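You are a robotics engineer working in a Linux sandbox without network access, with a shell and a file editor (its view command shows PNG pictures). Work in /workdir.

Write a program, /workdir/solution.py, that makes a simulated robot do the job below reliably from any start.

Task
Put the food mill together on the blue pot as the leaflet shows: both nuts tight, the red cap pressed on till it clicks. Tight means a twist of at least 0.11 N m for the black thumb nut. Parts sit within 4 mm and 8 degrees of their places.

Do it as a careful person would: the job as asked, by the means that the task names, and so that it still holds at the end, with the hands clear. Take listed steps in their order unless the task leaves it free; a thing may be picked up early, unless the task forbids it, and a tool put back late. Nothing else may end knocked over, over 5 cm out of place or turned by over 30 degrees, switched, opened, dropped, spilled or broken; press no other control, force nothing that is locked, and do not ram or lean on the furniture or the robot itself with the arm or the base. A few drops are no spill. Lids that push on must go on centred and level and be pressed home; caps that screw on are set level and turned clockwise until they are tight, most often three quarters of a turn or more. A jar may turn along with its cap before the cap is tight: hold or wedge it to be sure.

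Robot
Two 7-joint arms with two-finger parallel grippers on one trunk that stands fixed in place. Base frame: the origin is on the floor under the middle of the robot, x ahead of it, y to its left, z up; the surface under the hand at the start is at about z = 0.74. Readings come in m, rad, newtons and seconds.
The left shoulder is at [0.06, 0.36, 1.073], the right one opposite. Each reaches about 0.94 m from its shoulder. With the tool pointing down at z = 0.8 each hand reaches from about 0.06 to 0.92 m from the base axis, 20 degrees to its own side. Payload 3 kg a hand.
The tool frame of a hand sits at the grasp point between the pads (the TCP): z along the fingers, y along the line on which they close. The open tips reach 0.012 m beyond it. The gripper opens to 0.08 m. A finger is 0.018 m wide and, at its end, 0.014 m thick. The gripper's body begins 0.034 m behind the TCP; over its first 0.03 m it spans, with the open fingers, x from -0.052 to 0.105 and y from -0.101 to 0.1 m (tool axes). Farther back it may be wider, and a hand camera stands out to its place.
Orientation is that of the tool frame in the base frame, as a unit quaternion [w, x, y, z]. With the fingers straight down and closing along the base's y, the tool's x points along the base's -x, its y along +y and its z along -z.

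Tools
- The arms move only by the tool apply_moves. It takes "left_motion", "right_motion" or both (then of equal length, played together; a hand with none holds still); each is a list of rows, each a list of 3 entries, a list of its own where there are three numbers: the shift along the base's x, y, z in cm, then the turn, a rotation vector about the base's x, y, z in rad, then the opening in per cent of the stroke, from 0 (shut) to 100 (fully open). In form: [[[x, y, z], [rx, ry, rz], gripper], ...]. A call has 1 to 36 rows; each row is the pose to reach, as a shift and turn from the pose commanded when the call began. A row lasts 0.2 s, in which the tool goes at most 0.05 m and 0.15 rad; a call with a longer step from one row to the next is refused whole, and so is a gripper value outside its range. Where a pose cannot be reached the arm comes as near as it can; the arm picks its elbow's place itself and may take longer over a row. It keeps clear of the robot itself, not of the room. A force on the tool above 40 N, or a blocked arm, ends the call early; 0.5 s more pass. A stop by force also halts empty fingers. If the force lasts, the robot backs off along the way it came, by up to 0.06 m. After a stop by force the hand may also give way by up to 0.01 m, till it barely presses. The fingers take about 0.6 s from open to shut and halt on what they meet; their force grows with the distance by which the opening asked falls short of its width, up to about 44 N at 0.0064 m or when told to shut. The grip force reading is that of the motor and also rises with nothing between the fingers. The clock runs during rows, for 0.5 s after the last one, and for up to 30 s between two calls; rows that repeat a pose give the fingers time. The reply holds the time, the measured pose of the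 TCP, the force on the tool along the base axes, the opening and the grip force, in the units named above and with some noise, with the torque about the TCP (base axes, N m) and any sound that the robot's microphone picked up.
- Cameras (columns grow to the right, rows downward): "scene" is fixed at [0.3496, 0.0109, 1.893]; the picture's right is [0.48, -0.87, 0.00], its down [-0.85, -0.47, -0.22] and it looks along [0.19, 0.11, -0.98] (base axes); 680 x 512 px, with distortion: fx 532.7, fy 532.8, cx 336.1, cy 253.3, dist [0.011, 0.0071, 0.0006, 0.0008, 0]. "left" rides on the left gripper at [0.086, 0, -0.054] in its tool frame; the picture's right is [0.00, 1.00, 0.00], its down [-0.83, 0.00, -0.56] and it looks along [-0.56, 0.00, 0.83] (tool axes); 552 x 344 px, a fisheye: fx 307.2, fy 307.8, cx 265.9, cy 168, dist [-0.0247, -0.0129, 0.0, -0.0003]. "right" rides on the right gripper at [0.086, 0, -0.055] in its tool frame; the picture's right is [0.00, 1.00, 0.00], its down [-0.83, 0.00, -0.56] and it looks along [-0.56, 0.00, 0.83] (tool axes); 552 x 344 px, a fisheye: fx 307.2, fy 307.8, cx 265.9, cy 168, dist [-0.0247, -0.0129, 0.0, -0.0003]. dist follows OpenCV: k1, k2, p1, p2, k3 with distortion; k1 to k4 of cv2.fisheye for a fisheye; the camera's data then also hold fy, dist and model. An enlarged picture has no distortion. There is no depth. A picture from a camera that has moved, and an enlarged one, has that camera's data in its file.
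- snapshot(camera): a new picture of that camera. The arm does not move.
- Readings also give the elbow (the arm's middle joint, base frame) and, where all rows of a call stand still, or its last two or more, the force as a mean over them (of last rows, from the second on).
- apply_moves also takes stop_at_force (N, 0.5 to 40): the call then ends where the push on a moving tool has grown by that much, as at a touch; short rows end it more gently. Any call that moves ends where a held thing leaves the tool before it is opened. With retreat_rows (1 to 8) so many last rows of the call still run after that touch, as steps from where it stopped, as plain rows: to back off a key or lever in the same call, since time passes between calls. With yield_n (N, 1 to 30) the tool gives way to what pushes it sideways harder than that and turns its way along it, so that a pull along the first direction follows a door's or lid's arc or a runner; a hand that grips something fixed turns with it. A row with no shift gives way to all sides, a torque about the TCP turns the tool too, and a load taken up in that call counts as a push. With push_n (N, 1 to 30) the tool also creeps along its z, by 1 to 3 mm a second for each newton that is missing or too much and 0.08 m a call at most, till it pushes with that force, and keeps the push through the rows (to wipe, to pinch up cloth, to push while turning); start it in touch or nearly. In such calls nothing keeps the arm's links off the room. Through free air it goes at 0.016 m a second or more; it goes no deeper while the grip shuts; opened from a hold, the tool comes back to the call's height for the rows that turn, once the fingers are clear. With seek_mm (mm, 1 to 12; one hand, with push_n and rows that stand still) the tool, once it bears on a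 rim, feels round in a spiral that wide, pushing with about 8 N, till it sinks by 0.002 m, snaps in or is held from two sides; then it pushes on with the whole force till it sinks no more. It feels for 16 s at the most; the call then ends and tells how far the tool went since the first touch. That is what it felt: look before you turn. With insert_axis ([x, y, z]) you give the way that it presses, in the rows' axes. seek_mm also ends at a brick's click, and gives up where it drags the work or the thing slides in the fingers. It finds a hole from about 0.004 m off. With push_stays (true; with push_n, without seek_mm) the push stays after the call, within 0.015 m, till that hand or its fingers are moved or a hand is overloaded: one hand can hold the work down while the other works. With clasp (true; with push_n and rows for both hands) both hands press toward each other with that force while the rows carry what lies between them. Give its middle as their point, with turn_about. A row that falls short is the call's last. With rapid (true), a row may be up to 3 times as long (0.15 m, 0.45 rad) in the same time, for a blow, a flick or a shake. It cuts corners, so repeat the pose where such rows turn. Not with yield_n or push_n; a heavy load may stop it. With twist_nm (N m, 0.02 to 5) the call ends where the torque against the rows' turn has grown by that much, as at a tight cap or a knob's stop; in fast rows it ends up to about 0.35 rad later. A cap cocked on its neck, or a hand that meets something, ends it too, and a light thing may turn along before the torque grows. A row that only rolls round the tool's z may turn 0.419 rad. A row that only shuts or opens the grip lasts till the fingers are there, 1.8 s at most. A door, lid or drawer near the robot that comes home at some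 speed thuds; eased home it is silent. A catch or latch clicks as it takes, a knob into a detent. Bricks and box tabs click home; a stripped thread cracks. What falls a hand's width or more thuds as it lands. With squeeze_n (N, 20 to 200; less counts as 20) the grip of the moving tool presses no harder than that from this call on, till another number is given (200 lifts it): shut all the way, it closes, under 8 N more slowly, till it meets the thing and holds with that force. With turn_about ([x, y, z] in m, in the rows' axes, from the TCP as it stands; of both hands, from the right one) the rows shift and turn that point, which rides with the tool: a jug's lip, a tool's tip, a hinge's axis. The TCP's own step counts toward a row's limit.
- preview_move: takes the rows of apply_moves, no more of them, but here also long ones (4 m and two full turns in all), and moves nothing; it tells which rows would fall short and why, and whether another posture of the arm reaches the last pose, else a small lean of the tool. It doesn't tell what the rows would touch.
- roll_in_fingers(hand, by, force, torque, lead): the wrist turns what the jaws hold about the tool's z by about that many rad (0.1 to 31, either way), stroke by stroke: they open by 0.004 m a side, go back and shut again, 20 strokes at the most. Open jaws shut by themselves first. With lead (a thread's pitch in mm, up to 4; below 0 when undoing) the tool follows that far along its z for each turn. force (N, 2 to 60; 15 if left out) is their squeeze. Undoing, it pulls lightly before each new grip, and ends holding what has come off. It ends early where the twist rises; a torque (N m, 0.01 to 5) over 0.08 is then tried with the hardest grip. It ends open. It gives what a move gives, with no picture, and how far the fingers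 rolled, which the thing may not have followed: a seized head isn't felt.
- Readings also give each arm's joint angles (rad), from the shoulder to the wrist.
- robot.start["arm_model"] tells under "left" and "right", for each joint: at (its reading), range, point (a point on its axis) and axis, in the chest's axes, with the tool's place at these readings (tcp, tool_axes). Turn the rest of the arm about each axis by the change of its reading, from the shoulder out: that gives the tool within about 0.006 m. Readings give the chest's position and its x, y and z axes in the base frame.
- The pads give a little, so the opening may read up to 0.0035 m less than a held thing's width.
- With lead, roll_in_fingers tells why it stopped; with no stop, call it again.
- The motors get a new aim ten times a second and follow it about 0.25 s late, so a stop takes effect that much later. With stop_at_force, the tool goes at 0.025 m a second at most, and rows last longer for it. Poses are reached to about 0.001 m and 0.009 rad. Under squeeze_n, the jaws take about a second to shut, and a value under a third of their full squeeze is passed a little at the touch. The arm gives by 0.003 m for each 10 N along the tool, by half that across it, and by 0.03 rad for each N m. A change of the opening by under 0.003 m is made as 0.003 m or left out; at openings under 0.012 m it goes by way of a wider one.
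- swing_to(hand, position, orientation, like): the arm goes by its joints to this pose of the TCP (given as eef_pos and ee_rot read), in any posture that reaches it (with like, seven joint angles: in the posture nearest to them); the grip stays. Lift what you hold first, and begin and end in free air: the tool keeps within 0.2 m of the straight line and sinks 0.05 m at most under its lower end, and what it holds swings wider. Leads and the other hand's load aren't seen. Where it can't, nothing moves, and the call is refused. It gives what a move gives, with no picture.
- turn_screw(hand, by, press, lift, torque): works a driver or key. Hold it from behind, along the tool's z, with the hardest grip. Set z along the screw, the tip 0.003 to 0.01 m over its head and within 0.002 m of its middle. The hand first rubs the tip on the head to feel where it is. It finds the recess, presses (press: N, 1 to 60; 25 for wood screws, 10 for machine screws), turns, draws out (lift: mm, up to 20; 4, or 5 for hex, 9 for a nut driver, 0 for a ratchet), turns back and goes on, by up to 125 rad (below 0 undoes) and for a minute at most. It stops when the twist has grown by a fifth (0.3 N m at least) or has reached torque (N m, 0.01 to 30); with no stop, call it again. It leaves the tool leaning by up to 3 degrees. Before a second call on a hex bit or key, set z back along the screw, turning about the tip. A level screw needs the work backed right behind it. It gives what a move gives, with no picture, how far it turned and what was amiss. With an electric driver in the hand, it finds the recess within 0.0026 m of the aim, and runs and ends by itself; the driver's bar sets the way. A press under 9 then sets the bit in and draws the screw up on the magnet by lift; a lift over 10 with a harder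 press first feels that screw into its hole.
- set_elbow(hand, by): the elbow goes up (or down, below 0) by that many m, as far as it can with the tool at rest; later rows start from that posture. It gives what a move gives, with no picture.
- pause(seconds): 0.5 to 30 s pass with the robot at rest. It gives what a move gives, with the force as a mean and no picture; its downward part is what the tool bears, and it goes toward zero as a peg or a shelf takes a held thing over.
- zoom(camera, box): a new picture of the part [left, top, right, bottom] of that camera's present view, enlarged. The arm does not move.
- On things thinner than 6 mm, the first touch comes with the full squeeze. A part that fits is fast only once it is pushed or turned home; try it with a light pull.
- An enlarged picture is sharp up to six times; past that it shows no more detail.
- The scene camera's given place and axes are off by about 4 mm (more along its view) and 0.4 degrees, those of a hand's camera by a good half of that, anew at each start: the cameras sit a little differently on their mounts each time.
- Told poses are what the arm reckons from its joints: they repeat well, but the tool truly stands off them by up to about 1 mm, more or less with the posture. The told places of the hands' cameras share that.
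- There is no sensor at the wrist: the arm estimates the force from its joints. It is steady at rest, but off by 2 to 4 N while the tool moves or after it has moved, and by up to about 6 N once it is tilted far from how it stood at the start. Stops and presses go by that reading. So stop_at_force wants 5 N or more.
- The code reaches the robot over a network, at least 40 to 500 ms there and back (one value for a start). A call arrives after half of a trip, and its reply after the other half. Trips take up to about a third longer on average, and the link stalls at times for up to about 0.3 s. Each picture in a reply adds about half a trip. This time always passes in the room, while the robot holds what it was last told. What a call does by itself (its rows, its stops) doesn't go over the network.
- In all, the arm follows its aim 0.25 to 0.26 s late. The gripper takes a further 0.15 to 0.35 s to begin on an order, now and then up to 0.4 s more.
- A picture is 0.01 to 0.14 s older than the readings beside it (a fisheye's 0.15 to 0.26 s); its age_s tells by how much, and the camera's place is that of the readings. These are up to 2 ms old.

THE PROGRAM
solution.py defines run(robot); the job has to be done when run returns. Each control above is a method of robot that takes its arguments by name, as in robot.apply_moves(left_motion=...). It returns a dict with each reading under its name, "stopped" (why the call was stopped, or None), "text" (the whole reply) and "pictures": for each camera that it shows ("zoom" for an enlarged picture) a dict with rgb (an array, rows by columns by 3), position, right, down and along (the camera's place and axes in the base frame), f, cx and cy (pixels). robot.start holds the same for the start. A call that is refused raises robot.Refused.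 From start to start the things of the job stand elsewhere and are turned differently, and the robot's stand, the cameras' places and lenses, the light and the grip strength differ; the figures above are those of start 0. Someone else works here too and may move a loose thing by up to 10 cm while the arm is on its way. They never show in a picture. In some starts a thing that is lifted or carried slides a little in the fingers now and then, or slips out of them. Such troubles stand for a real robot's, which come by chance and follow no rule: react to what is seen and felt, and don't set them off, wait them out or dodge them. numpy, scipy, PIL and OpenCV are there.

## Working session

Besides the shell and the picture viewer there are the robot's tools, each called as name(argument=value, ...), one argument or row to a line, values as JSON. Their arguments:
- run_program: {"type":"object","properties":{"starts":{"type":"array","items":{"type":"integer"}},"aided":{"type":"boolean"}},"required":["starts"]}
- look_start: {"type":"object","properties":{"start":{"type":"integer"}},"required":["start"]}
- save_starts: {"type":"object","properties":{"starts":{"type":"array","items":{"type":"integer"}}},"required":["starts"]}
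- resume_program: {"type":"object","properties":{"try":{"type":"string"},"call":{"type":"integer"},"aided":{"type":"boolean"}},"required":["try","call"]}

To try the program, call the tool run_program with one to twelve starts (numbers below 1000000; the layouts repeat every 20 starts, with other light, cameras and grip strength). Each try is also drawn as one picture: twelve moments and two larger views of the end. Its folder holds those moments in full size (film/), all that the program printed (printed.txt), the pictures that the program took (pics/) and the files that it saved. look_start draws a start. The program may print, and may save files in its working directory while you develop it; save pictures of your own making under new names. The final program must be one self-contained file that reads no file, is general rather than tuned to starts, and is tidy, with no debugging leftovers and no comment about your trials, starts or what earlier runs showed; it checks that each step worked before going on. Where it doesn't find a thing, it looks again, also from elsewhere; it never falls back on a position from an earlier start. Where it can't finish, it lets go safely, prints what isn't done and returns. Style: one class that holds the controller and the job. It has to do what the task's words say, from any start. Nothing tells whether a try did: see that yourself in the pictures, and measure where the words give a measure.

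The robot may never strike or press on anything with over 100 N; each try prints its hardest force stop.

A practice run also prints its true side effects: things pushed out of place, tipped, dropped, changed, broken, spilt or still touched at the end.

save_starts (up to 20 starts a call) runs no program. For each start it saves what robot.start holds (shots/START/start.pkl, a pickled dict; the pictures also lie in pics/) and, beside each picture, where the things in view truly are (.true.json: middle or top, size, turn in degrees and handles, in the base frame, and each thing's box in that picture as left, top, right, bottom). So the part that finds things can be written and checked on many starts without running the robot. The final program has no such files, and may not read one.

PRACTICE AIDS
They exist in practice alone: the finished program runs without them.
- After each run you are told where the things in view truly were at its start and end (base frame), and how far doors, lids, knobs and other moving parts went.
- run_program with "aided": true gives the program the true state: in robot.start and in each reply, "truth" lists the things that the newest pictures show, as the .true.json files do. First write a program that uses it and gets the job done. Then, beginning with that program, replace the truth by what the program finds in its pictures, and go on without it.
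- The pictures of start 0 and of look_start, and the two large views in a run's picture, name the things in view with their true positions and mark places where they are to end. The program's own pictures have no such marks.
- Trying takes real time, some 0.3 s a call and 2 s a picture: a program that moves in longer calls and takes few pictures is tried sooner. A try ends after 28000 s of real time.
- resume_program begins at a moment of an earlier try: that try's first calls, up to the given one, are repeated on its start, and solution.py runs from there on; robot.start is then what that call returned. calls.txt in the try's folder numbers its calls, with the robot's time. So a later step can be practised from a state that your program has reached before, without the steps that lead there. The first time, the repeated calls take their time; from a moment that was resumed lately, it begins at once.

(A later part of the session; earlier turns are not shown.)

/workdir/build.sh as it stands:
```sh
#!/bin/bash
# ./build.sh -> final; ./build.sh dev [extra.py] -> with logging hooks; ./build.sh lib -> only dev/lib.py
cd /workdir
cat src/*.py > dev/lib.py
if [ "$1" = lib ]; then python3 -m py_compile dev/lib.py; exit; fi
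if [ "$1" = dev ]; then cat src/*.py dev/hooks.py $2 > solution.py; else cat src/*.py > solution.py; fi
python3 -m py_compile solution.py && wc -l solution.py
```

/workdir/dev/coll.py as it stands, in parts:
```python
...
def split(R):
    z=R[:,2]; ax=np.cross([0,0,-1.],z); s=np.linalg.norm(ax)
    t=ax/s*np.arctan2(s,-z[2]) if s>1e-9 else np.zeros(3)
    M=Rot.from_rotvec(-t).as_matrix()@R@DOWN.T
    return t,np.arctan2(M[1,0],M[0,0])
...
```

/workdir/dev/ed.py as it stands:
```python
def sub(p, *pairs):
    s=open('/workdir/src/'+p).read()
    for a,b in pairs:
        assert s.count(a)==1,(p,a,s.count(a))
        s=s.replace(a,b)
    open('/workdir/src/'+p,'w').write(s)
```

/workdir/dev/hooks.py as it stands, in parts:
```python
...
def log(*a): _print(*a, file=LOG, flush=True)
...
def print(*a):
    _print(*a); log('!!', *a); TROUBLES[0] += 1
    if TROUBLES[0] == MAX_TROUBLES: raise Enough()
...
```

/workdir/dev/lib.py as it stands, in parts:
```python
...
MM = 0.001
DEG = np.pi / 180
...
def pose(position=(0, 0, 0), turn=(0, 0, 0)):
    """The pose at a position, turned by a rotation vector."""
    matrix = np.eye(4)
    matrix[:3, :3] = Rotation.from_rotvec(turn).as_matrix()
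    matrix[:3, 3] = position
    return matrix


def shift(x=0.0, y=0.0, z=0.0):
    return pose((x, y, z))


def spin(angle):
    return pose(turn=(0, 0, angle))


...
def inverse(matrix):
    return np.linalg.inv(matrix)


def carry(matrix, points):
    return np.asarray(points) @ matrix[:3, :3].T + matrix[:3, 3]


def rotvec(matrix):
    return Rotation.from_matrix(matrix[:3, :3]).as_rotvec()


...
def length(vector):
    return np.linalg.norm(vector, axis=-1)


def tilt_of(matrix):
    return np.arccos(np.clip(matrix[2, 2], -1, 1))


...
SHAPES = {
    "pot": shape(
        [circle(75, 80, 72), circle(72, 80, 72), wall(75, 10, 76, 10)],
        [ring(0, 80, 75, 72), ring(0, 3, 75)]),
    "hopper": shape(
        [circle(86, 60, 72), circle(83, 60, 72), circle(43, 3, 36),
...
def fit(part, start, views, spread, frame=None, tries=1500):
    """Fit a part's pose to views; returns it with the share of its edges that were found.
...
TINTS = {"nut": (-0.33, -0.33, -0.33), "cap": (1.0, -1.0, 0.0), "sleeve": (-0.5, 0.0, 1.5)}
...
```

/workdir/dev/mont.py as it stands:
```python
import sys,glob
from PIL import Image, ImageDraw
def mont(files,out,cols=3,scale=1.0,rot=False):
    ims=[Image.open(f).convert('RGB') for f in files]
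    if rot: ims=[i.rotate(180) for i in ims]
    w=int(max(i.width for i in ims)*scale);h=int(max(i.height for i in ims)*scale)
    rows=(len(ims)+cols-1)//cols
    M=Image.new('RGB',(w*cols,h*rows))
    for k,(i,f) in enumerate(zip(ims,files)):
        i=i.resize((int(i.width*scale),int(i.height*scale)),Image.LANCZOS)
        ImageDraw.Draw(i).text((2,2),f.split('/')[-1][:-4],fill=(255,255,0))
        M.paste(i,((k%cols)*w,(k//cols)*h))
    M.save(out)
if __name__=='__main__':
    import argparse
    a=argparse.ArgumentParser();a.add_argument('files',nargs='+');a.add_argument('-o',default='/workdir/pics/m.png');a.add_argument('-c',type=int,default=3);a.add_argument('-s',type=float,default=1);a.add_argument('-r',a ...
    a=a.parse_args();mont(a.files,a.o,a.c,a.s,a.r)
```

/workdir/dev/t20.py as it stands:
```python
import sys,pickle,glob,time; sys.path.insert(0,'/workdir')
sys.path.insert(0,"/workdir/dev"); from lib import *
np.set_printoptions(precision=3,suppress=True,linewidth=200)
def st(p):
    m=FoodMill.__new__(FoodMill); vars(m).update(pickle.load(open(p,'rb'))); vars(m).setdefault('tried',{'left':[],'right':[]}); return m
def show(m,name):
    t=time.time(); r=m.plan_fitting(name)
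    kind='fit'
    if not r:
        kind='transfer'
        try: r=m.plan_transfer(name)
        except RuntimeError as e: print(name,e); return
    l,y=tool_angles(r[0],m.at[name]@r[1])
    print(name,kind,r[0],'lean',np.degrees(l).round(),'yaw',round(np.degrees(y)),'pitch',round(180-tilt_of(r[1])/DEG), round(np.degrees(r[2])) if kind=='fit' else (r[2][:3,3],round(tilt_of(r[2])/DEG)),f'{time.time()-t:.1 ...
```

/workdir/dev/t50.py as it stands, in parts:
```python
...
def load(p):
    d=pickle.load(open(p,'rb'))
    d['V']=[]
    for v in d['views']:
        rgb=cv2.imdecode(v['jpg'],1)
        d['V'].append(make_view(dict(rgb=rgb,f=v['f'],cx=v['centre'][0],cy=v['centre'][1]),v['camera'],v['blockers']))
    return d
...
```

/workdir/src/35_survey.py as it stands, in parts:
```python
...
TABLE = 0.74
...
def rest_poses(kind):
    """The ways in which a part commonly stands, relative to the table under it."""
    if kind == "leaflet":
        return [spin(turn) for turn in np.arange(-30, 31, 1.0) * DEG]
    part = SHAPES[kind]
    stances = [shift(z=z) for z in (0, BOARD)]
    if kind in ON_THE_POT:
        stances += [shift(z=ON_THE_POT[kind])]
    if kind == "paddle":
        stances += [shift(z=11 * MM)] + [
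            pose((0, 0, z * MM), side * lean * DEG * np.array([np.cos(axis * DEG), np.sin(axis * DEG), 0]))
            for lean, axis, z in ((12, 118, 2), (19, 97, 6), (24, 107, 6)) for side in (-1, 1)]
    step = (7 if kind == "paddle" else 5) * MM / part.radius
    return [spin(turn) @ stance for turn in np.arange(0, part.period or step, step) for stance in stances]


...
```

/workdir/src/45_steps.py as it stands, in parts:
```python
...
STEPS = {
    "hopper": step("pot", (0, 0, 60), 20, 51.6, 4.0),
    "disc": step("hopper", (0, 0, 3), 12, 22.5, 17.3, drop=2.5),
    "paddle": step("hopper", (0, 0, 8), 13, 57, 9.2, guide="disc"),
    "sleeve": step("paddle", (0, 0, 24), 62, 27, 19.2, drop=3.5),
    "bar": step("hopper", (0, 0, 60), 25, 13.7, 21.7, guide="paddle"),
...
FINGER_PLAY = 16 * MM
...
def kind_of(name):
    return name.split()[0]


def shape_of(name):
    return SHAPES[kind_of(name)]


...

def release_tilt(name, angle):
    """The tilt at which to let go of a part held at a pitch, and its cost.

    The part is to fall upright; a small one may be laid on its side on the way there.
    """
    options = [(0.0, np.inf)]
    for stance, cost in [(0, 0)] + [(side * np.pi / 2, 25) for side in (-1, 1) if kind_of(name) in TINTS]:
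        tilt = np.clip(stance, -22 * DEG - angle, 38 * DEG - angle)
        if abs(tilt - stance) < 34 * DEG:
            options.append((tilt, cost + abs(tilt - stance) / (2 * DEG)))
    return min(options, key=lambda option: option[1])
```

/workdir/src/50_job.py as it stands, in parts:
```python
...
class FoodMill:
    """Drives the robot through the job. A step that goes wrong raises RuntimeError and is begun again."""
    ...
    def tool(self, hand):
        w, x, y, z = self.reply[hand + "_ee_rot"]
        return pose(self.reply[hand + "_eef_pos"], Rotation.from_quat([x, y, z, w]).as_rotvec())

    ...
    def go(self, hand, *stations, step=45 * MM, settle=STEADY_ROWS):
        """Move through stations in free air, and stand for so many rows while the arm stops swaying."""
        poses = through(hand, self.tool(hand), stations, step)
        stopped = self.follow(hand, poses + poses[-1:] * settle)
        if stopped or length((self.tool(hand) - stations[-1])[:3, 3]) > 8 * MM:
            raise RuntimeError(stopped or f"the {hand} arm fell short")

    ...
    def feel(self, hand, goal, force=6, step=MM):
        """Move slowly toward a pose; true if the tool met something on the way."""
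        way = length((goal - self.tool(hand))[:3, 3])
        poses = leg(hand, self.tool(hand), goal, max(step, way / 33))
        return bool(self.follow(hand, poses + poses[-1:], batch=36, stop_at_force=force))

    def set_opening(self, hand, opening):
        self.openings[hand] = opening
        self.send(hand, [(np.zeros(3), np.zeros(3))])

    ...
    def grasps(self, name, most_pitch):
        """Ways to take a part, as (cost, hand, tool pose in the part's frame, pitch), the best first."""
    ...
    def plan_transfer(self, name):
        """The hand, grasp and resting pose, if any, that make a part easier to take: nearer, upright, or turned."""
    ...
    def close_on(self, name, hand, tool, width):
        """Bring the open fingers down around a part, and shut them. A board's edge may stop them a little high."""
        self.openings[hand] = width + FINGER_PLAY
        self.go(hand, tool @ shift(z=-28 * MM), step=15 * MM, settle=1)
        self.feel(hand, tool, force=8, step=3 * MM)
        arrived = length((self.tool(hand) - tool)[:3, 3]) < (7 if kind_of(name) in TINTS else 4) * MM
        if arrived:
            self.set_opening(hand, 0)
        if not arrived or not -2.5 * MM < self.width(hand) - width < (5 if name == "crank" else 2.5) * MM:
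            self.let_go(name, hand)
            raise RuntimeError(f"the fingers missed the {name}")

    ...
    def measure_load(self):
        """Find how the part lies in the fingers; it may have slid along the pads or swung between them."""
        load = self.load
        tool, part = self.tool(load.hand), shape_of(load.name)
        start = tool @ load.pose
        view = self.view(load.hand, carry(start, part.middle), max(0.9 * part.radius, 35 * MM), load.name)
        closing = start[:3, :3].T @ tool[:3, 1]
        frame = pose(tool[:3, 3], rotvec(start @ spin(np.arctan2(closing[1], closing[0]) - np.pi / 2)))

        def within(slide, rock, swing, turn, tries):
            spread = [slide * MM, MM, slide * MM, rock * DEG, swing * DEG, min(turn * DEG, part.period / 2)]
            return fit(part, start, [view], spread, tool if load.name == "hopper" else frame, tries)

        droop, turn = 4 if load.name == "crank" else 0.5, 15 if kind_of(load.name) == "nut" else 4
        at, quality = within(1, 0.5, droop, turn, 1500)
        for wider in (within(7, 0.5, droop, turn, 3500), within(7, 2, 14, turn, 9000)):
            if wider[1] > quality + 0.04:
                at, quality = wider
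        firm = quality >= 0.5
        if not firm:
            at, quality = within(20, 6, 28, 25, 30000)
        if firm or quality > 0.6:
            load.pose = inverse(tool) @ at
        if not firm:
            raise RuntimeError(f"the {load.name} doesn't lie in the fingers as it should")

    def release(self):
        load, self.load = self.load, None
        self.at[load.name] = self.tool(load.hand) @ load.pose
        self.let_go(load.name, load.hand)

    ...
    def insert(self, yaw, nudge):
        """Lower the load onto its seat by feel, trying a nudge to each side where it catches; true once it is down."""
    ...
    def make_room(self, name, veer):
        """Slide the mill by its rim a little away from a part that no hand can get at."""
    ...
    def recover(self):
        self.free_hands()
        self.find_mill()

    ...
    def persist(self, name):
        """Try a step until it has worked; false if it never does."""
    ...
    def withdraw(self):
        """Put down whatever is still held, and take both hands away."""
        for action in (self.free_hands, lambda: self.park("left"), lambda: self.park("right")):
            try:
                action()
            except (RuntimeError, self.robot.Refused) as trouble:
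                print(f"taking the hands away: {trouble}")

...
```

```bash
cd /workdir && python3 dev/mont.py runs/034_start100/fit138_crank.jpg runs/034_start100/fit145_crank.jpg runs/034_start118/fit109_crank.jpg runs/034_start118/fit115_crank.jpg runs/034_start118/fit121_crank.jpg runs/034_start118/fit123_crank.jpg -c 3 -s 0.8; sed -n 215,234p runs/034_start118/log.txt | grep "#" | grep -v fit | cut -c1-120
```

```text
    #377 t=1040.3 r [693.5  77.1 908.6] w 0.0194 F [0.2, -2.3, 0.8] M [-0.03, -0.02, -0.11] {'stop_at_force': 6} STOP st
    #381 t=1049.4 r [693.3  77.2 908.7] w 0.0194 F [1.7, -2.0, 0.7] M [-0.07, 0.05, -0.16] {'stop_at_force': 6} STOP sto
    #386 t=1060.5 r [693.6  75.9 908.6] w 0.0194 F [1.1, -2.4, 0.1] M [0.08, -0.02, -0.11] {'stop_at_force': 6} STOP sto
    #388 t=1065.0 r [692.3  76.4 908.6] w 0.0194 F [0.4, -2.2, 0.5] M [-0.06, -0.03, -0.16] {'stop_at_force': 6} STOP st
    #393 t=1076.0 r [693.2  77.  908.7] w 0.0194 F [2.2, -0.2, 0.8] M [-0.15, 0.23, -0.22] {'stop_at_force': 6} STOP sto
    #397 t=1084.8 r [692.3  77.8 908.6] w 0.0194 F [-1.0, -1.8, 0.4] M [0.11, -0.11, -0.14] {'stop_at_force': 6} STOP st
    #400 t=1091.5 r [692.2  76.7 908.5] w 0.0194 F [0.8, -2.7, 0.4] M [0.16, 0.08, -0.07] {'stop_at_force': 6} STOP stop
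    #405 t=1102.7 r [693.5  77.5 908.5] w 0.0194 F [1.6, -3.8, 0.4] M [0.34, 0.15, -0.03] {'stop_at_force': 6} STOP stop
line_up #406 t=1103.8 cpu=80 2.4 J [[-0.278, -0.466, -0.429], [0.34, 0.913, 0.435]]
insert #417 t=1114.4 cpu=84 2.4 0.0012
    #419 t=1126.6 r [691.2  79.  884.6] w 0.0194 F [-0.2, -0.2, 1.8] M [-0.15, -0.05, -0.19] {'stop_at_force': 6} 
release #419 t=1126.6 cpu=84
```

View /workdir/pics/m.png

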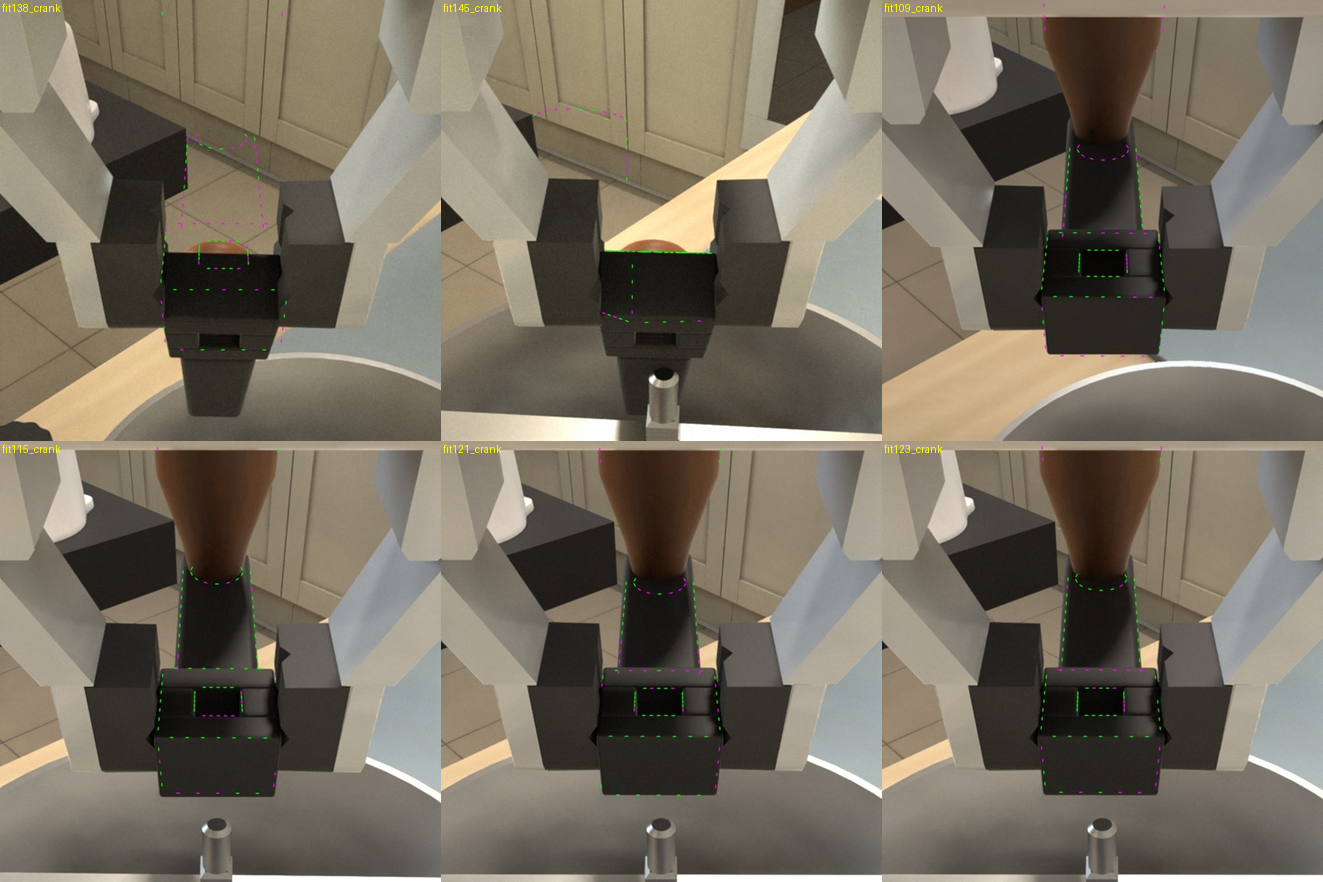

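```bash
cd /workdir && cat > dev/t55.py <<'E'
from t50 import *
part=SHAPES['crank']
def holds(pat):
    # groups of in-hand views of one hold, with the tool-relative pose at pick
    for run in sorted(glob.glob(f'/workdir/runs/{pat}')):
        first=None
        for l in open(run+'/log.txt'):
            if l.startswith('pick') and 'crank' in l: first=None
            m=re.match(r'  fit(\d+) #\d+ crank',l)
            if m:
                p=f'{run}/fit{int(m.group(1)):03d}_crank.pkl'; d=pickle.load(open(p,'rb'))
                if d['tries'] in (500,1500) and abs(d['spread'][0]-.001)<1e-9:
                    cam=d['views'][0]['camera']
                    if first is None: first=(inverse(cam)@d['start'],inverse(cam)@d['frame'])
                    yield p,cam@first[0],cam@first[1]
for p,start,F in [h for pat in sys.argv[1:] for h in holds(pat)]:
    d=load(p); out=''
    hub=lambda a:F[:3,:3].T@(carry(a,(0,0,.004))-carry(start,(0,0,.004)))*1000
    best=(None,0)
    for x,z,rock,swing,tries in ((1,1,.5,4,2500),(1,7,.5,4,3500),(2,5,1,14,9000)):
        a,q=fit(part,start,d['V'],np.array([x*MM,MM,z*MM,rock*DEG,swing*DEG,4*DEG]),F,tries)
        if q>best[1]+.04: best=a,q
        out+=' %.2f'%q
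    a=best[0]
    print(p.split('runs/')[1][:19],out,hub(a),round((F[:3,:3].T@rotvec(a@inverse(start)))[1]/DEG,1),flush=True)
E
cd dev && (python3 t55.py '034_*' > /tmp/a.txt & python3 t55.py '033_start96' '033_start87' '033_start89' '030_start74' '030_start62' > /tmp/b.txt; wait; cat /tmp/a.txt /tmp/b.txt)
```

```text
034_start100/fit138  0.48 0.46 0.33 [-0.3 -0.8  0.3] 2.2
034_start100/fit142  0.36 0.33 0.23 [-1.6 -0.3 -1. ] 3.8
034_start100/fit151  0.79 0.80 0.81 [-0.2 -0.3  0.8] 1.7
034_start100/fit155  0.75 0.72 0.83 [-0.5 -0.3  1. ] 2.1
034_start103/fit110  0.68 0.68 0.75 [-0.5 -0.   0.9] 2.9
034_start103/fit114  0.72 0.73 0.70 [-0.1  0.   0.8] 1.6
034_start104/fit143  0.87 0.81 0.74 [ 0.   0.4 -0. ] 1.7
034_start104/fit147  0.80 0.74 0.77 [-0.1  0.4  0.1] 1.8
034_start105/fit133  0.84 0.79 0.63 [-0.   0.3 -0.3] 1.7
034_start105/fit137  0.88 0.77 0.64 [-0.2  0.3 -0.1] 1.6
034_start108/fit110  0.82 0.76 0.76 [-0.1  0.5 -0. ] 1.4
034_start108/fit114  0.79 0.76 0.57 [-0.2  0.5 -0. ] 1.6
034_start109/fit156  0.84 0.88 0.83 [-0.4 -0.4 -0.1] 1.5
034_start109/fit160  0.73 0.86 0.82 [-0.  -0.3 -0.6] 2.8
034_start111/fit146  0.74 0.80 0.61 [-0.4 -0.3  0.8] 1.3
034_start111/fit150  0.80 0.80 0.76 [-0.2 -0.3  0.5] 2.0
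034_start113/fit153  0.79 0.77 0.74 [-0.7  0.2 -0.1] 2.9
034_start113/fit157  0.80 0.76 0.71 [-0.4  0.5 -0.4] 2.8
034_start115/fit136  0.73 0.68 0.74 [-0.5 -0.3 -0.2] 2.8
034_start115/fit140  0.69 0.72 0.73 [-0.6 -0.2 -0.2] 3.4
034_start116/fit137  0.64 0.66 0.62 [-0.1  0.3  0.3] 2.0
034_start116/fit141  0.62 0.68 0.64 [-0.2  0.3  0.4] 1.9
034_start118/fit109  0.60 0.77 0.70 [-0.1 -0.3  0. ] 1.1
034_start118/fit113  0.82 0.83 0.80 [-0.2 -0.3  0.1] 1.2
034_start118/fit117  0.83 0.64 0.54 [-0.  -0.3 -0. ] 1.1
034_start118/fit121  0.86 0.86 0.62 [-0.2 -0.3  0.1] 1.4
034_start119/fit123  0.85 0.83 0.87 [-0.1  0.3  0.1] 1.6
034_start119/fit127  0.91 0.94 0.92 [-0.1  0.3  0.1] 1.7
033_start96/fit141_  0.72 0.77 0.73 [-0.3 -0.2  0.3] 1.4
033_start96/fit145_  0.87 0.89 0.80 [-0.6 -0.4  0.2] 4.2
033_start96/fit149_  0.84 0.94 0.75 [-0.8 -0.2  0.3] 4.3
033_start96/fit153_  0.88 0.89 0.80 [-0.  -0.3 -0.2] 3.2
033_start96/fit161_  0.72 0.61 0.72 [-0.4  0.8  0.1] 4.4
033_start96/fit165_  0.71 0.73 0.73 [-0.2  0.8  0.1] 3.0
033_start87/fit162_  0.72 0.73 0.73 [-0.4  0.1 -0.3] 4.7
033_start87/fit166_  0.81 0.82 0.54 [-0.5  0.1 -0.3] 4.9
033_start89/fit167_  0.76 0.61 0.72 [-0.5  0.5 -0. ] 1.3
033_start89/fit171_  0.60 0.64 0.73 [ 0.5  0.2 -1. ] 2.3
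033_start89/fit179_  0.84 0.85 0.57 [-0.4  0.   0.3] 2.1
033_start89/fit183_  0.82 0.70 0.71 [-0.4  0.   0.2] 2.2
030_start74/fit108_  0.89 0.74 0.79 [-0.2  0.2  0. ] 1.6
030_start74/fit112_  0.95 0.66 0.68 [-0.2  0.2  0.1] 1.4
030_start62/fit127_  0.93 0.94 0.98 [-0.6  0.2 -0.3] 3.9
030_start62/fit131_  0.97 0.79 0.91 [-0.6  0.2 -0.3] 3.4
```

```bash
cd /workdir && python3 - <<'E'
import sys; sys.path.insert(0,'dev')
from ed import sub
sub('45_steps.py',
('''def release_tilt(name, angle):''','''def slip_searches(name):
    """Ever wider searches for a part in the fingers, each as a spread in the pads' axes and a number of tries.

    A part slides along the pads or swings between them; the crank hangs by its hub and mostly droops.
    """
    turn = 15 if kind_of(name) == "nut" else 4
    rows = [(1, 1, 0.5, 0.5, turn, 1500), (7, 7, 0.5, 0.5, turn, 3500), (7, 7, 2, 14, turn, 9000),
            (20, 20, 6, 28, 25, 30000)]
    if name == "crank":
        rows = [(1, 1, 0.5, 4, 4, 2500), (1, 7, 0.5, 4, 4, 3500), (2, 5, 1, 14, 4, 9000), (4, 7, 1, 28, 4, 15000)]
    return [([across * MM, MM, along * MM, rock * DEG, swing * DEG, min(turn * DEG, shape_of(name).period / 2)], tries)
            for across, along, rock, swing, turn, tries in rows]


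def release_tilt(name, angle):'''))
s=open('src/50_job.py').read()
a=s.index('        def within(slide'); b=s.index('    def release(self)')
s=s[:a].rstrip('\n')+'''
        fits = (fit(part, start, [view], spread, tool if load.name == "hopper" else frame, tries)
                for spread, tries in slip_searches(load.name))
        at, quality = next(fits)
        for wider in (next(fits), next(fits)):
            if wider[1] > quality + 0.04:
                at, quality = wider
        firm = quality >= 0.5
        if not firm:
            at, quality = next(fits)
        if firm or quality > 0.6:
            load.pose = inverse(tool) @ at
        if not firm:
            raise RuntimeError(f"the {load.name} doesn't lie in the fingers as it should")

'''+s[b:]
open('src/50_job.py','w').write(s)
sub('50_job.py',
('''        """Find how the part lies in the fingers; it may have slid along the pads or swung between them."""''',
 '''        """Find how the part lies in the fingers. One that only the widest search finds is about to fall."""'''),
('''        self.openings[hand] = width + FINGER_PLAY
        self.go(hand, tool @ shift(z=-28 * MM), step=15 * MM, settle=1)
        self.feel(hand, tool, force=8, step=3 * MM)
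        arrived = length((self.tool(hand) - tool)[:3, 3]) < (7 if kind_of(name) in TINTS else 4) * MM
        if arrived:
            self.set_opening(hand, 0)
''','''        for play in (FINGER_PLAY, FINGER_PLAY / 3):
            self.openings[hand] = width + play
            self.go(hand, tool @ shift(z=-28 * MM), step=15 * MM, settle=1)
            self.feel(hand, tool, force=8, step=3 * MM)
            arrived = length((self.tool(hand) - tool)[:3, 3]) < (7 if kind_of(name) in TINTS else 4) * MM
            if arrived:
                self.set_opening(hand, 0)
                break
'''))
E
./build.sh lib; sed -n 132,150p runs/033_start93/log.txt | cut -c1-260; grep -n "" runs/033_start93/calls.txt | sed -n 296,304p | cut -c1-150
```

```text
!! paddle: the paddle doesn't lie in the fingers as it should
recover #298 t=604.4 cpu=72
set_down #298 t=604.4 cpu=72
    #300 t=614.3 l [532.2 405.6 794.7] w 0.0065 F [2.2, -2.3, 1.9] M [0.1, 0.18, -0.01] {'stop_at_force': 6} 
release #300 t=614.3 cpu=73
find_mill #302 t=617.6 cpu=73
  fit62 #306 hopper q=0.97 at [632.5 207.4 800. ] moved [ 1.6 -0.2  0.2] tilt 0.3 yaw 68.2 err [ 1.4 -0.5 -0.5] T.tilt 0 T.yaw -112.0 0.5s
install #306 t=624.2 cpu=73 paddle J [[0.241, 0.155, 0.082], [-0.002, -0.548, -0.675]]
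  fit63 #310 paddle q=0.17 at [543.6 397.  741.6] moved [ 4.5 -2.7  3.2] tilt 11.9 yaw 114.6 err [-29.7 -17.7  14.7] T.tilt 116 T.yaw 3.0 0.4s
  fit64 #310 paddle q=0.20 at [550.7 388.1 748.6] moved [ 11.6 -11.7  10.2] tilt 21.7 yaw 115.1 err [-24.3 -19.3  19.5] T.tilt 116 T.yaw 3.0 0.6s
  fit65 #314 paddle q=0.11 at [543.4 400.1 735.1] moved [ 4.3  0.4 -3.3] tilt 13.4 yaw 97.7 err [-32.4 -16.2   7.9] T.tilt 116 T.yaw 3.0 0.5s
  fit66 #314 paddle q=0.17 at [547.7 381.7 742.1] moved [  8.6 -18.    3.8] tilt 26.8 yaw 122.6 err [-24.5 -20.6  11.5] T.tilt 116 T.yaw 3.0 0.7s
survey #314 t=640.9 cpu=76 0.03
    #329 t=667.3 r [ 360.3 -630.2 1060.1] w 0.08 F [0.1, -0.5, 0.5] M [0.17, -0.07, 0.07] {'hand': 'right', 'position': [0.36, -0.63, 1.06], 'orientation': [0.0, 0.0, 1.0, 0.0], 'like': [-0.73, -0.5, 0.0, 2.5, 0.0, 1.15, -0.73]} 
    {'pot': [633.0, 208.0, 740.0], 'hopper': [633.0, 207.0, 800.0], 'disc': [633.0, 207.0, 803.0], 'leaflet': [856.0, 224.0, 740.0], 'bar': [440.0, 562.0, 748.0], 'crank': [574.0, -100.0, 748.0], 'cap': [506.0, -298.0, 744.0], 'nut 1': [492.0, 194.0, 744.0], '
survey #347 t=690.8 cpu=83 -0.03
    {'pot': [633.0, 208.0, 740.0], 'hopper': [633.0, 207.0, 800.0], 'disc': [633.0, 207.0, 803.0], 'leaflet': [856.0, 226.0, 740.0], 'bar': [440.0, 562.0, 748.0], 'crank': [574.0, -100.0, 748.0], 'cap': [506.0, -300.0, 744.0], 'nut 1': [464.0, 108.0, 744.0], '
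!! paddle: the paddle is nowhere to be seen
recover #379 t=746.9 cpu=91
296:296 600.6 s apply_moves
297:297 604.4 s apply_moves
298:298 604.9 s zoom
299:299 608.6 s apply_moves
300:300 614.3 s apply_moves
301:301 615.8 s apply_moves
302:302 617.6 s apply_moves
303:303 621.2 s apply_moves
304:304 621.5 s zoom
```

```bash
cd /workdir && cat > dev/t56.py <<'E'
import sys; sys.path.insert(0,'/workdir/dev')
from lib import *
from scipy.spatial import ConvexHull
np.set_printoptions(precision=1,suppress=True)
P=SHAPES['paddle'].cloud
bl=P[length(P[:,:2])>0.02]; P=np.vstack([P,bl-[0,0,.002]])
H=ConvexHull(P)
for cz in (.019,.0216,.026):
  com=np.array([0,0,cz]); out=[]
  for s,e in zip(H.simplices,H.equations):
    n=e[:3]; d=-(n@com+e[3]); p=com+n*d
    A=np.c_[P[s[1]]-P[s[0]],P[s[2]]-P[s[0]]]; uv=np.linalg.lstsq(A,p-P[s[0]],rcond=None)[0]
    if uv.min()>=0 and uv.sum()<=1:
        up=-n; out.append((round(np.degrees(np.arccos(up[2]))),round(np.degrees(np.arctan2(up[1],up[0])))%180,round(d*1000,1),round(-e[3]*1000,1)))
  print(cz,sorted(set(out)))
E
python3 dev/t56.py; ls runs/033_start93/state_3*; python3 - <<'E'
import pickle
d=pickle.load(open('/workdir/runs/033_start93/fit063_paddle.pkl','rb')); print(d['truth'])
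E
python3 dev/mont.py runs/033_start93/fit063_paddle.jpg runs/033_start93/fit065_paddle.jpg -c 2 -s 0.6
```

```text
0.019 [(0, 0, np.float64(19.0), np.float64(-0.0)), (15, 27, np.float64(19.0), np.float64(0.7)), (16, 26, np.float64(19.1), np.float64(0.8)), (90, 7, np.float64(45.0), np.float64(45.0)), (90, 12, np.float64(45.0), np.float64(45.0)), (90, 13, np.float64(45.0), np.float64(45.0)), (115, 138, np.float64(31.4), np.float64(39.5)), (116, 138, np.float64(31.3), np.float64(39.5)), (124, 0, np.float64(39.1), np.float64(49.6)), (180, 0, np.float64(67.0), np.float64(86.0))]
0.0216 [(0, 0, np.float64(21.6), np.float64(-0.0)), (15, 27, np.float64(21.5), np.float64(0.7)), (16, 26, np.float64(21.6), np.float64(0.8)), (115, 138, np.float64(30.3), np.float64(39.5)), (116, 138, np.float64(30.2), np.float64(39.5)), (124, 0, np.float64(37.6), np.float64(49.6)), (180, 0, np.float64(64.4), np.float64(86.0))]
0.026 [(0, 0, np.float64(26.0), np.float64(-0.0)), (15, 27, np.float64(25.8), np.float64(0.7)), (16, 26, np.float64(25.8), np.float64(0.8)), (115, 138, np.float64(28.4), np.float64(39.5)), (116, 138, np.float64(28.3), np.float64(39.5)), (124, 0, np.float64(35.2), np.float64(49.6)), (180, 0, np.float64(60.0), np.float64(86.0))]
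runs/033_start93/state_306_install.pkl
runs/033_start93/state_383_install.pkl
[{'name': 'mill paddle', 'centre': [0.567, 0.421, 0.769], 'size': [0.091, 0.091, 0.086], 'yaw': 3.0, 'tilt': 116, 'foot_top_z': [0.693, 0.846]}]
```

View /workdir/pics/m.png

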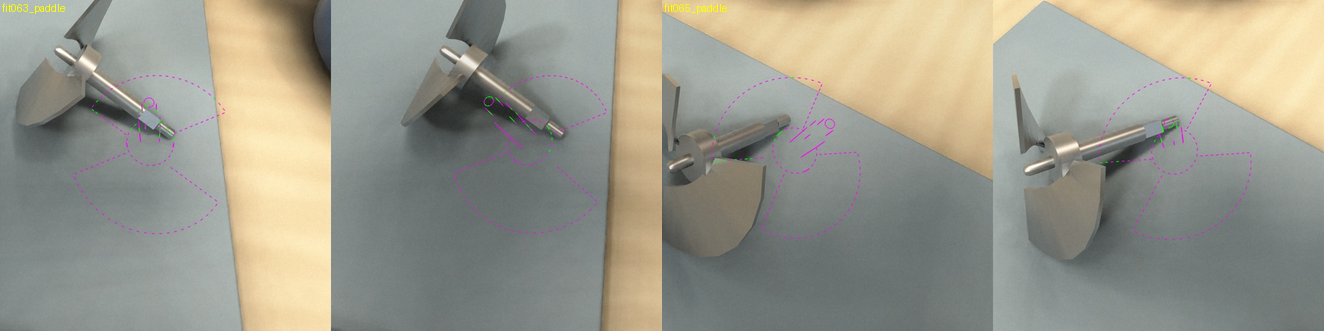

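```bash
cd /workdir && python3 - <<'E'
import sys; sys.path.insert(0,'dev')
from ed import sub
sub('35_survey.py',("((12, 118, 2), (19, 97, 6), (24, 107, 6)) for side","((12, 118, 2), (19, 97, 6), (24, 107, 6), (116, 48, 43)) for side"))
sub('45_steps.py',('''    The part is to fall upright; a small one may be laid on its side on the way there.
''','''    The part is to fall upright, which the paddle does from far over; a small one may first be laid on its side.
'''),("if abs(tilt - stance) < 34 * DEG:","if abs(tilt - stance) < (52 if name == \"paddle\" else 34) * DEG:"))
E
./build.sh lib; cat > dev/t57.py <<'E'
from t20 import *
m=st('/workdir/runs/033_start93/state_306_install.pkl')
rng=np.random.default_rng(0)
for i in range(14):
    while 1:
        p=np.array([rng.uniform(.42,.78),rng.uniform(-.3,.5)])
        if min(length(carry(a,shape_of(n).cloud)[:,:2]-p).min() for n,a in m.at.items() if n!='paddle')>.075: break
    m.at['paddle']=shift(*p,TABLE)@spin(rng.uniform(0,7))@pose((0,0,.0395),116*DEG*np.array([np.cos(48*DEG),np.sin(48*DEG),0]))
    t=time.time(); g=m.grasps('paddle',np.pi); r=m.plan_transfer('paddle')
    print(p,round(np.degrees(np.arctan2(*m.at['paddle'][1::-1,2]))),len(g),sorted({round(x[3]/DEG) for x in g},key=abs)[:3], r and (r[0],round(tilt_of(r[2])/DEG)),f'{time.time()-t:.1f}')
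E
cd dev; python3 t57.py
```

```text
[0.713 0.43 ] -159 0 [] None 0.1
[0.757 0.353] -41 0 [] None 0.1
[ 0.729 -0.273] -109 0 [] None 0.1
[0.558 0.498] -9 4 [-73, -76, -79] ('left', 51) 0.3
[0.469 0.277] 169 7 [-73, -76, -79] ('left', 51) 0.4
[0.74  0.447] 102 4 [-73, -76, -79] ('left', 51) 0.2
[0.561 0.412] 49 4 [-73, -76, -79] ('left', 51) 0.3
[ 0.644 -0.233] -68 4 [-73, -76, -79] ('right', 51) 0.2
[ 0.736 -0.253] 93 4 [-73, -76, -79] ('right', 51) 0.2
[0.439 0.024] 38 0 [] None 0.2
[0.646 0.442] 135 0 [] None 0.1
[0.778 0.459] 143 0 [] None 0.1
[0.676 0.446] 4 0 [] None 0.1
[0.682 0.442] -14 0 [] None 0.1
```

```bash
cd /workdir && python3 - <<'E'
import sys; sys.path.insert(0,'dev')
from ed import sub
sub('35_survey.py',("((12, 118, 2), (19, 97, 6), (24, 107, 6), (116, 48, 43)) for side","((12, 118, 2), (19, 97, 6), (24, 107, 6)) for side"))
sub('45_steps.py',('''    The part is to fall upright, which the paddle does from far over; a small one may first be laid on its side.
''','''    The part is to fall upright; a small one may be laid on its side on the way there.
'''),("if abs(tilt - stance) < (52 if name == \"paddle\" else 34) * DEG:","if abs(tilt - stance) < 34 * DEG:"))
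E
diff -r old/src_034 src | grep -c '^[<>]'
cat > dev/stress2.py <<'E'
MAX_TROUBLES = 14
def dev_main(spy):
    m = FoodMill(spy)
    seed = int(abs(spy.start['right_eef_pos'][0] * 1e4 + spy.start['left_eef_pos'][1] * 1e5 + spy.start['pictures']['left']['cx'] * 100)); rng = np.random.default_rng(seed)
    names = list(STEPS)
    rooms = set(rng.choice(names[1:], 2, replace=False).tolist())
    drops = {['hopper', 'paddle'][seed % 2], ['bar', 'paddle', 'hopper'][seed // 2 % 3]}
    print('TEST rooms', rooms, 'drop', drops)
    ins = m.insert
    def insert(yaw, nudge):
        n = m.load.name
        if n in drops:
            drops.remove(n); h = m.load.hand
            m.set_opening(h, STEPS[n].width + 14 * MM); m.go(h, m.tool(h) @ shift(z=-30 * MM)); m.set_opening(h, 0)
        return ins(yaw, nudge)
    m.insert = insert
    for name in ['pot'] + names:
        if name in rooms:
            keep = m.at.get('bush'); a = rng.uniform(0, 7)
            m.at['bush'] = shift(0.11 * np.cos(a), 0.11 * np.sin(a)) @ m.at['pot']
            try: m.make_room('bush', 0.0)
            except RuntimeError as e: print('room', e); m.recover()
            m.at.pop('bush', None)
            if keep is not None: m.at['bush'] = keep
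            T = {t['name'].split()[-1]: t for t in spy.truth if 'centre' in t}
            log('ROOM', name, round(a / DEG), m.pot_slid * 1000, {k: (T[k]['centre'], T[k]['tilt']) for k in ('pot', 'hopper', 'disc') if k in T})
        if not m.persist(name): print('FAILED', name); break
    m.withdraw()
E
./build.sh dev dev/stress2.py
```

```text
44
1653 solution.py
```

run_program(
  starts=[83,96,93,86,81,94],
  aided=true,
)

```text
start 83: the program ran to its end; ended at 1164 s after 651 calls; force stops 0; side effects: none; picture: runs/035_start83/film.png
truly, at the start (base frame, m): blue enamel pot middle [0.595, 0.044, 0.78], turned 170.0 degrees; mill hopper middle [0.571, 0.424, 0.788], turned 68.0 degrees; sieve disc middle [0.684, -0.339, 0.756], turned 116.0 degrees; mill paddle middle [0.465, -0.125, 0.791], turned 115.0 degrees; spacer sleeve middle [0.795, -0.176, 0.754], turned -50.0 degrees; cross bar middle [0.4, 0.299, 0.752], turned -81.0 degrees; mill crank middle [0.506, -0.241, 0.771], turned 153.0 degrees; black thumb nut middle [0.566, -0.312, 0.756], turned -35.0 degrees; black thumb nut middle [0.391, 0.036, 0.748], turned -154.0 degrees; red spindle cap middle [0.502, -0.317, 0.757], turned -102.0 degrees; paddle board middle [0.53, -0.225, 0.752], turned -90.0 degrees; food mill leaflet middle [0.892, 0.102, 0.873], turned -81.0 degrees; hopper board middle [0.521, 0.381, 0.744], turned -85.0 degrees
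truly, at the end (base frame, m): blue enamel pot middle [0.595, 0.044, 0.78], turned 170.0 degrees; mill hopper middle [0.595, 0.044, 0.841], turned 59.0 degrees; sieve disc middle [0.595, 0.045, 0.812], turned 157.0 degrees; mill paddle middle [0.602, 0.063, 0.854], turned 60.0 degrees; spacer sleeve middle [0.795, -0.176, 0.754], turned -50.0 degrees; cross bar middle [0.4, 0.299, 0.752], turned -81.0 degrees; mill crank middle [0.506, -0.241, 0.771], turned 153.0 degrees; black thumb nut middle [0.566, -0.312, 0.756], turned -35.0 degrees; black thumb nut middle [0.391, 0.036, 0.748], turned -154.0 degrees; red spindle cap middle [0.502, -0.317, 0.757], turned -102.0 degrees; hopper board middle [0.521, 0.381, 0.744], turned -85.0 degrees
TEST rooms {'bar', 'sleeve'} drop {'hopper', 'paddle'}
hopper: the hopper slipped out of the fingers
paddle: the paddle slipped out of the fingers
paddle: the paddle slipped out of the fingers
paddle: the paddle is nowhere to be seen
paddle: the paddle is nowhere to be seen
paddle: the paddle is nowhere to be seen
paddle: the paddle is nowhere to be seen
paddle: the paddle is nowhere to be seen
paddle: the paddle is nowhere to be seen
FAILED paddle
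end t=1164.3 calls=651 cpu=148 real=1112

start 96: the program ran to its end; ended at 1312 s after 497 calls; force stops 0; side effects: none; picture: runs/035_start96/film.png
truly, at the start (base frame, m): blue enamel pot middle [0.56, 0.238, 0.78], turned -101.0 degrees; mill hopper middle [0.588, 0.538, 0.788], turned -89.0 degrees; sieve disc middle [0.686, -0.223, 0.757], turned 177.0 degrees; mill paddle middle [0.518, -0.264, 0.785], turned 102.0 degrees; spacer sleeve middle [0.484, 0.02, 0.762], turned 1.0 degrees; cross bar middle [0.438, 0.264, 0.744], turned 92.0 degrees; mill crank middle [0.508, -0.107, 0.771], turned -24.0 degrees; black thumb nut middle [0.677, 0.089, 0.748], turned 147.0 degrees; black thumb nut middle [0.416, -0.272, 0.748], turned 89.0 degrees; red spindle cap middle [0.471, -0.157, 0.757], turned 89.0 degrees; paddle board middle [0.541, -0.095, 0.752], turned -91.0 degrees; food mill leaflet middle [0.82, 0.212, 0.873], turned -87.0 degrees; hopper board middle [0.543, 0.537, 0.744], turned -89.0 degrees
truly, at the end (base frame, m): blue enamel pot middle [0.532, 0.218, 0.78], turned -97.0 degrees; mill hopper middle [0.531, 0.217, 0.841], turned -118.0 degrees; sieve disc middle [0.532, 0.217, 0.812], turned -125.0 degrees; mill paddle middle [0.532, 0.217, 0.85], turned 62.0 degrees; spacer sleeve middle [0.532, 0.217, 0.845], turned 2.0 degrees; cross bar middle [0.532, 0.217, 0.864], turned 62.0 degrees; mill crank middle [0.559, 0.203, 0.891], turned -28.0 degrees; black thumb nut middle [0.578, 0.303, 0.876], turned 81.0 degrees; red spindle cap middle [0.532, 0.217, 0.891], turned 118.0 degrees; hopper board middle [0.543, 0.537, 0.744], turned -89.0 degrees
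TEST rooms {'cap', 'bar'} drop {'hopper'}
hopper: the hopper slipped out of the fingers
bar: the bar slipped out of the fingers
end t=1311.6 calls=497 cpu=92 real=1400

start 93: the program ran to its end; ended at 1320 s after 488 calls; force stops 0; side effects: none; picture: runs/035_start93/film.png
truly, at the start (base frame, m): blue enamel pot middle [0.66, 0.224, 0.78], turned -166.0 degrees; mill hopper middle [0.589, 0.491, 0.788], turned -89.0 degrees; sieve disc middle [0.726, -0.215, 0.757], turned 158.0 degrees; mill paddle middle [0.451, -0.082, 0.791], turned 94.0 degrees; spacer sleeve middle [0.532, 0.06, 0.754], turned 119.0 degrees; cross bar middle [0.44, 0.563, 0.752], turned -95.0 degrees; mill crank middle [0.558, -0.124, 0.771], turned -123.0 degrees; black thumb nut middle [0.463, 0.109, 0.748], turned 41.0 degrees; black thumb nut middle [0.491, 0.194, 0.748], turned -155.0 degrees; red spindle cap middle [0.508, -0.299, 0.749], turned 47.0 degrees; paddle board middle [0.58, -0.125, 0.752], turned -90.0 degrees; hopper board middle [0.544, 0.491, 0.744], turned -89.0 degrees; food mill leaflet middle [0.948, 0.203, 0.873], turned -104.0 degrees
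truly, at the end (base frame, m): blue enamel pot middle [0.663, 0.256, 0.78], turned -167.0 degrees; mill hopper middle [0.663, 0.257, 0.841], turned -104.0 degrees; sieve disc middle [0.663, 0.256, 0.812], turned -140.0 degrees; mill paddle middle [0.664, 0.256, 0.851], turned 77.0 degrees; spacer sleeve middle [0.664, 0.256, 0.845], turned 25.0 degrees; cross bar middle [0.664, 0.257, 0.864], turned -104.0 degrees; mill crank middle [0.694, 0.249, 0.89], turned -13.0 degrees; black thumb nut middle [0.638, 0.162, 0.876], turned 29.0 degrees; black thumb nut middle [0.688, 0.351, 0.876], turned 133.0 degrees; red spindle cap middle [0.665, 0.256, 0.892], turned 32.0 degrees; hopper board middle [0.544, 0.491, 0.744], turned -89.0 degrees
TEST rooms {'nut 1', 'paddle'} drop {'hopper', 'paddle'}
hopper: the hopper slipped out of the fingers
paddle: the paddle slipped out of the fingers
end t=1320.0 calls=488 cpu=109 real=1308

start 86: the program ran to its end; ended at 1456 s after 580 calls; force stops 0; side effects: none; picture: runs/035_start86/film.png
truly, at the start (base frame, m): blue enamel pot middle [0.565, 0.161, 0.78], turned -27.0 degrees; mill hopper middle [0.53, 0.447, 0.788], turned -115.0 degrees; sieve disc middle [0.607, -0.229, 0.757], turned 152.0 degrees; mill paddle middle [0.56, -0.06, 0.794], turned -90.0 degrees; spacer sleeve middle [0.327, 0.142, 0.754], turned -40.0 degrees; cross bar middle [0.344, 0.496, 0.752], turned 100.0 degrees; mill crank middle [0.439, -0.111, 0.771], turned -175.0 degrees; black thumb nut middle [0.308, -0.198, 0.752], turned -87.0 degrees; black thumb nut middle [0.653, -0.058, 0.748], turned 29.0 degrees; red spindle cap middle [0.569, -0.334, 0.749], turned 51.0 degrees; hopper board middle [0.478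, 0.473, 0.744], turned -92.0 degrees; paddle board middle [0.48, -0.125, 0.752], turned -90.0 degrees; food mill leaflet middle [0.832, 0.17, 0.873], turned -76.0 degrees
truly, at the end (base frame, m): blue enamel pot middle [0.555, 0.132, 0.78], turned -22.0 degrees; mill hopper middle [0.555, 0.132, 0.841], turned -121.0 degrees; sieve disc middle [0.555, 0.132, 0.812], turned -172.0 degrees; mill paddle middle [0.555, 0.132, 0.85], turned -121.0 degrees; spacer sleeve middle [0.554, 0.132, 0.845], turned -49.0 degrees; cross bar middle [0.554, 0.132, 0.864], turned 59.0 degrees; mill crank middle [0.581, 0.116, 0.891], turned -30.0 degrees; black thumb nut middle [0.504, 0.048, 0.876], turned 11.0 degrees; black thumb nut middle [0.605, 0.216, 0.876], turned 26.0 degrees; red spindle cap middle [0.555, 0.132, 0.891], turned 96.0 degrees; hopper board middle [0.478, 0.473, 0.744], turned -92.0 degrees
TEST rooms {'crank', 'sleeve'} drop {'bar', 'hopper'}
hopper: the hopper slipped out of the fingers
bar: the bar slipped out of the fingers
cap: the cap is no longer where it was
end t=1456.1 calls=580 cpu=116 real=1490

start 81: the program ran to its end; ended at 1206 s after 504 calls; force stops 0; side effects: none; picture: runs/035_start81/film.png
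truly, at the start (base frame, m): blue enamel pot middle [0.645, 0.172, 0.78], turned -67.0 degrees; mill hopper middle [0.656, 0.572, 0.788], turned -85.0 degrees; sieve disc middle [0.826, -0.161, 0.757], turned 3.0 degrees; mill paddle middle [0.719, -0.028, 0.791], turned -177.0 degrees; spacer sleeve middle [0.503, 0.295, 0.754], turned 95.0 degrees; cross bar middle [0.485, 0.471, 0.752], turned -74.0 degrees; mill crank middle [0.647, -0.136, 0.771], turned 23.0 degrees; black thumb nut middle [0.529, -0.18, 0.756], turned -57.0 degrees; black thumb nut middle [0.569, -0.136, 0.756], turned -87.0 degrees; red spindle cap middle [0.744, -0.221, 0.757], turned 110.0 degrees; paddle board middle [0.671, -0.116, 0.752], turned -88.0 degrees; hopper board middle [0.611, 0.568, 0.744], turned -85.0 degrees; food mill leaflet middle [0.93, 0.269, 0.873], turned -98.0 degrees
truly, at the end (base frame, m): blue enamel pot middle [0.659, 0.147, 0.78], turned -61.0 degrees; mill hopper middle [0.659, 0.147, 0.841], turned -118.0 degrees; sieve disc middle [0.659, 0.147, 0.812], turned -34.0 degrees; mill paddle middle [0.659, 0.147, 0.85], turned 61.0 degrees; spacer sleeve middle [0.659, 0.147, 0.845], turned 99.0 degrees; cross bar middle [0.658, 0.147, 0.864], turned -118.0 degrees; mill crank middle [0.685, 0.132, 0.891], turned -29.0 degrees; black thumb nut middle [0.613, 0.06, 0.876], turned -51.0 degrees; black thumb nut middle [0.704, 0.234, 0.876], turned -171.0 degrees; red spindle cap middle [0.659, 0.147, 0.891], turned 110.0 degrees; hopper board middle [0.611, 0.568, 0.744], turned -85.0 degrees
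TEST rooms {'crank', 'disc'} drop {'hopper', 'bar'}
hopper: the hopper slipped out of the fingers
bar: the bar slipped out of the fingers
end t=1205.6 calls=504 cpu=95 real=1317

start 94: the program ran to its end; ended at 1262 s after 476 calls; force stops 0; side effects: none; picture: runs/035_start94/film.png
truly, at the start (base frame, m): blue enamel pot middle [0.584, 0.187, 0.78], turned 166.0 degrees; mill hopper middle [0.575, 0.472, 0.788], turned 33.0 degrees; sieve disc middle [0.673, -0.085, 0.757], turned -120.0 degrees; mill paddle middle [0.354, -0.172, 0.787], turned 30.0 degrees; spacer sleeve middle [0.811, -0.04, 0.754], turned -35.0 degrees; cross bar middle [0.381, 0.493, 0.751], turned -76.0 degrees; mill crank middle [0.484, -0.091, 0.771], turned -70.0 degrees; black thumb nut middle [0.452, 0.3, 0.748], turned 119.0 degrees; black thumb nut middle [0.358, 0.132, 0.748], turned 24.0 degrees; red spindle cap middle [0.456, -0.191, 0.757], turned 93.0 degrees; paddle board middle [0.53, -0.075, 0.752], turned -90.0 degrees; hopper board middle [0.536, 0.507, 0.744], turned -89.0 degrees
truly, at the end (base frame, m): blue enamel pot middle [0.589, 0.153, 0.78], turned 166.0 degrees; mill hopper middle [0.59, 0.152, 0.841], turned 53.0 degrees; sieve disc middle [0.59, 0.152, 0.812], turned -101.0 degrees; mill paddle middle [0.59, 0.151, 0.85], turned 53.0 degrees; spacer sleeve middle [0.59, 0.15, 0.845], turned 8.0 degrees; cross bar middle [0.59, 0.151, 0.864], turned -127.0 degrees; mill crank middle [0.615, 0.132, 0.89], turned -37.0 degrees; black thumb nut middle [0.648, 0.23, 0.876], turned 92.0 degrees; black thumb nut middle [0.531, 0.073, 0.876], turned 0.0 degrees; red spindle cap middle [0.591, 0.151, 0.893], turned 108.0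 degrees; hopper board middle [0.536, 0.507, 0.744], turned -89.0 degrees
TEST rooms {'crank', 'nut 1'} drop {'paddle', 'hopper'}
hopper: the hopper slipped out of the fingers
paddle: the paddle slipped out of the fingers
end t=1262.2 calls=476 cpu=81 real=1333
```

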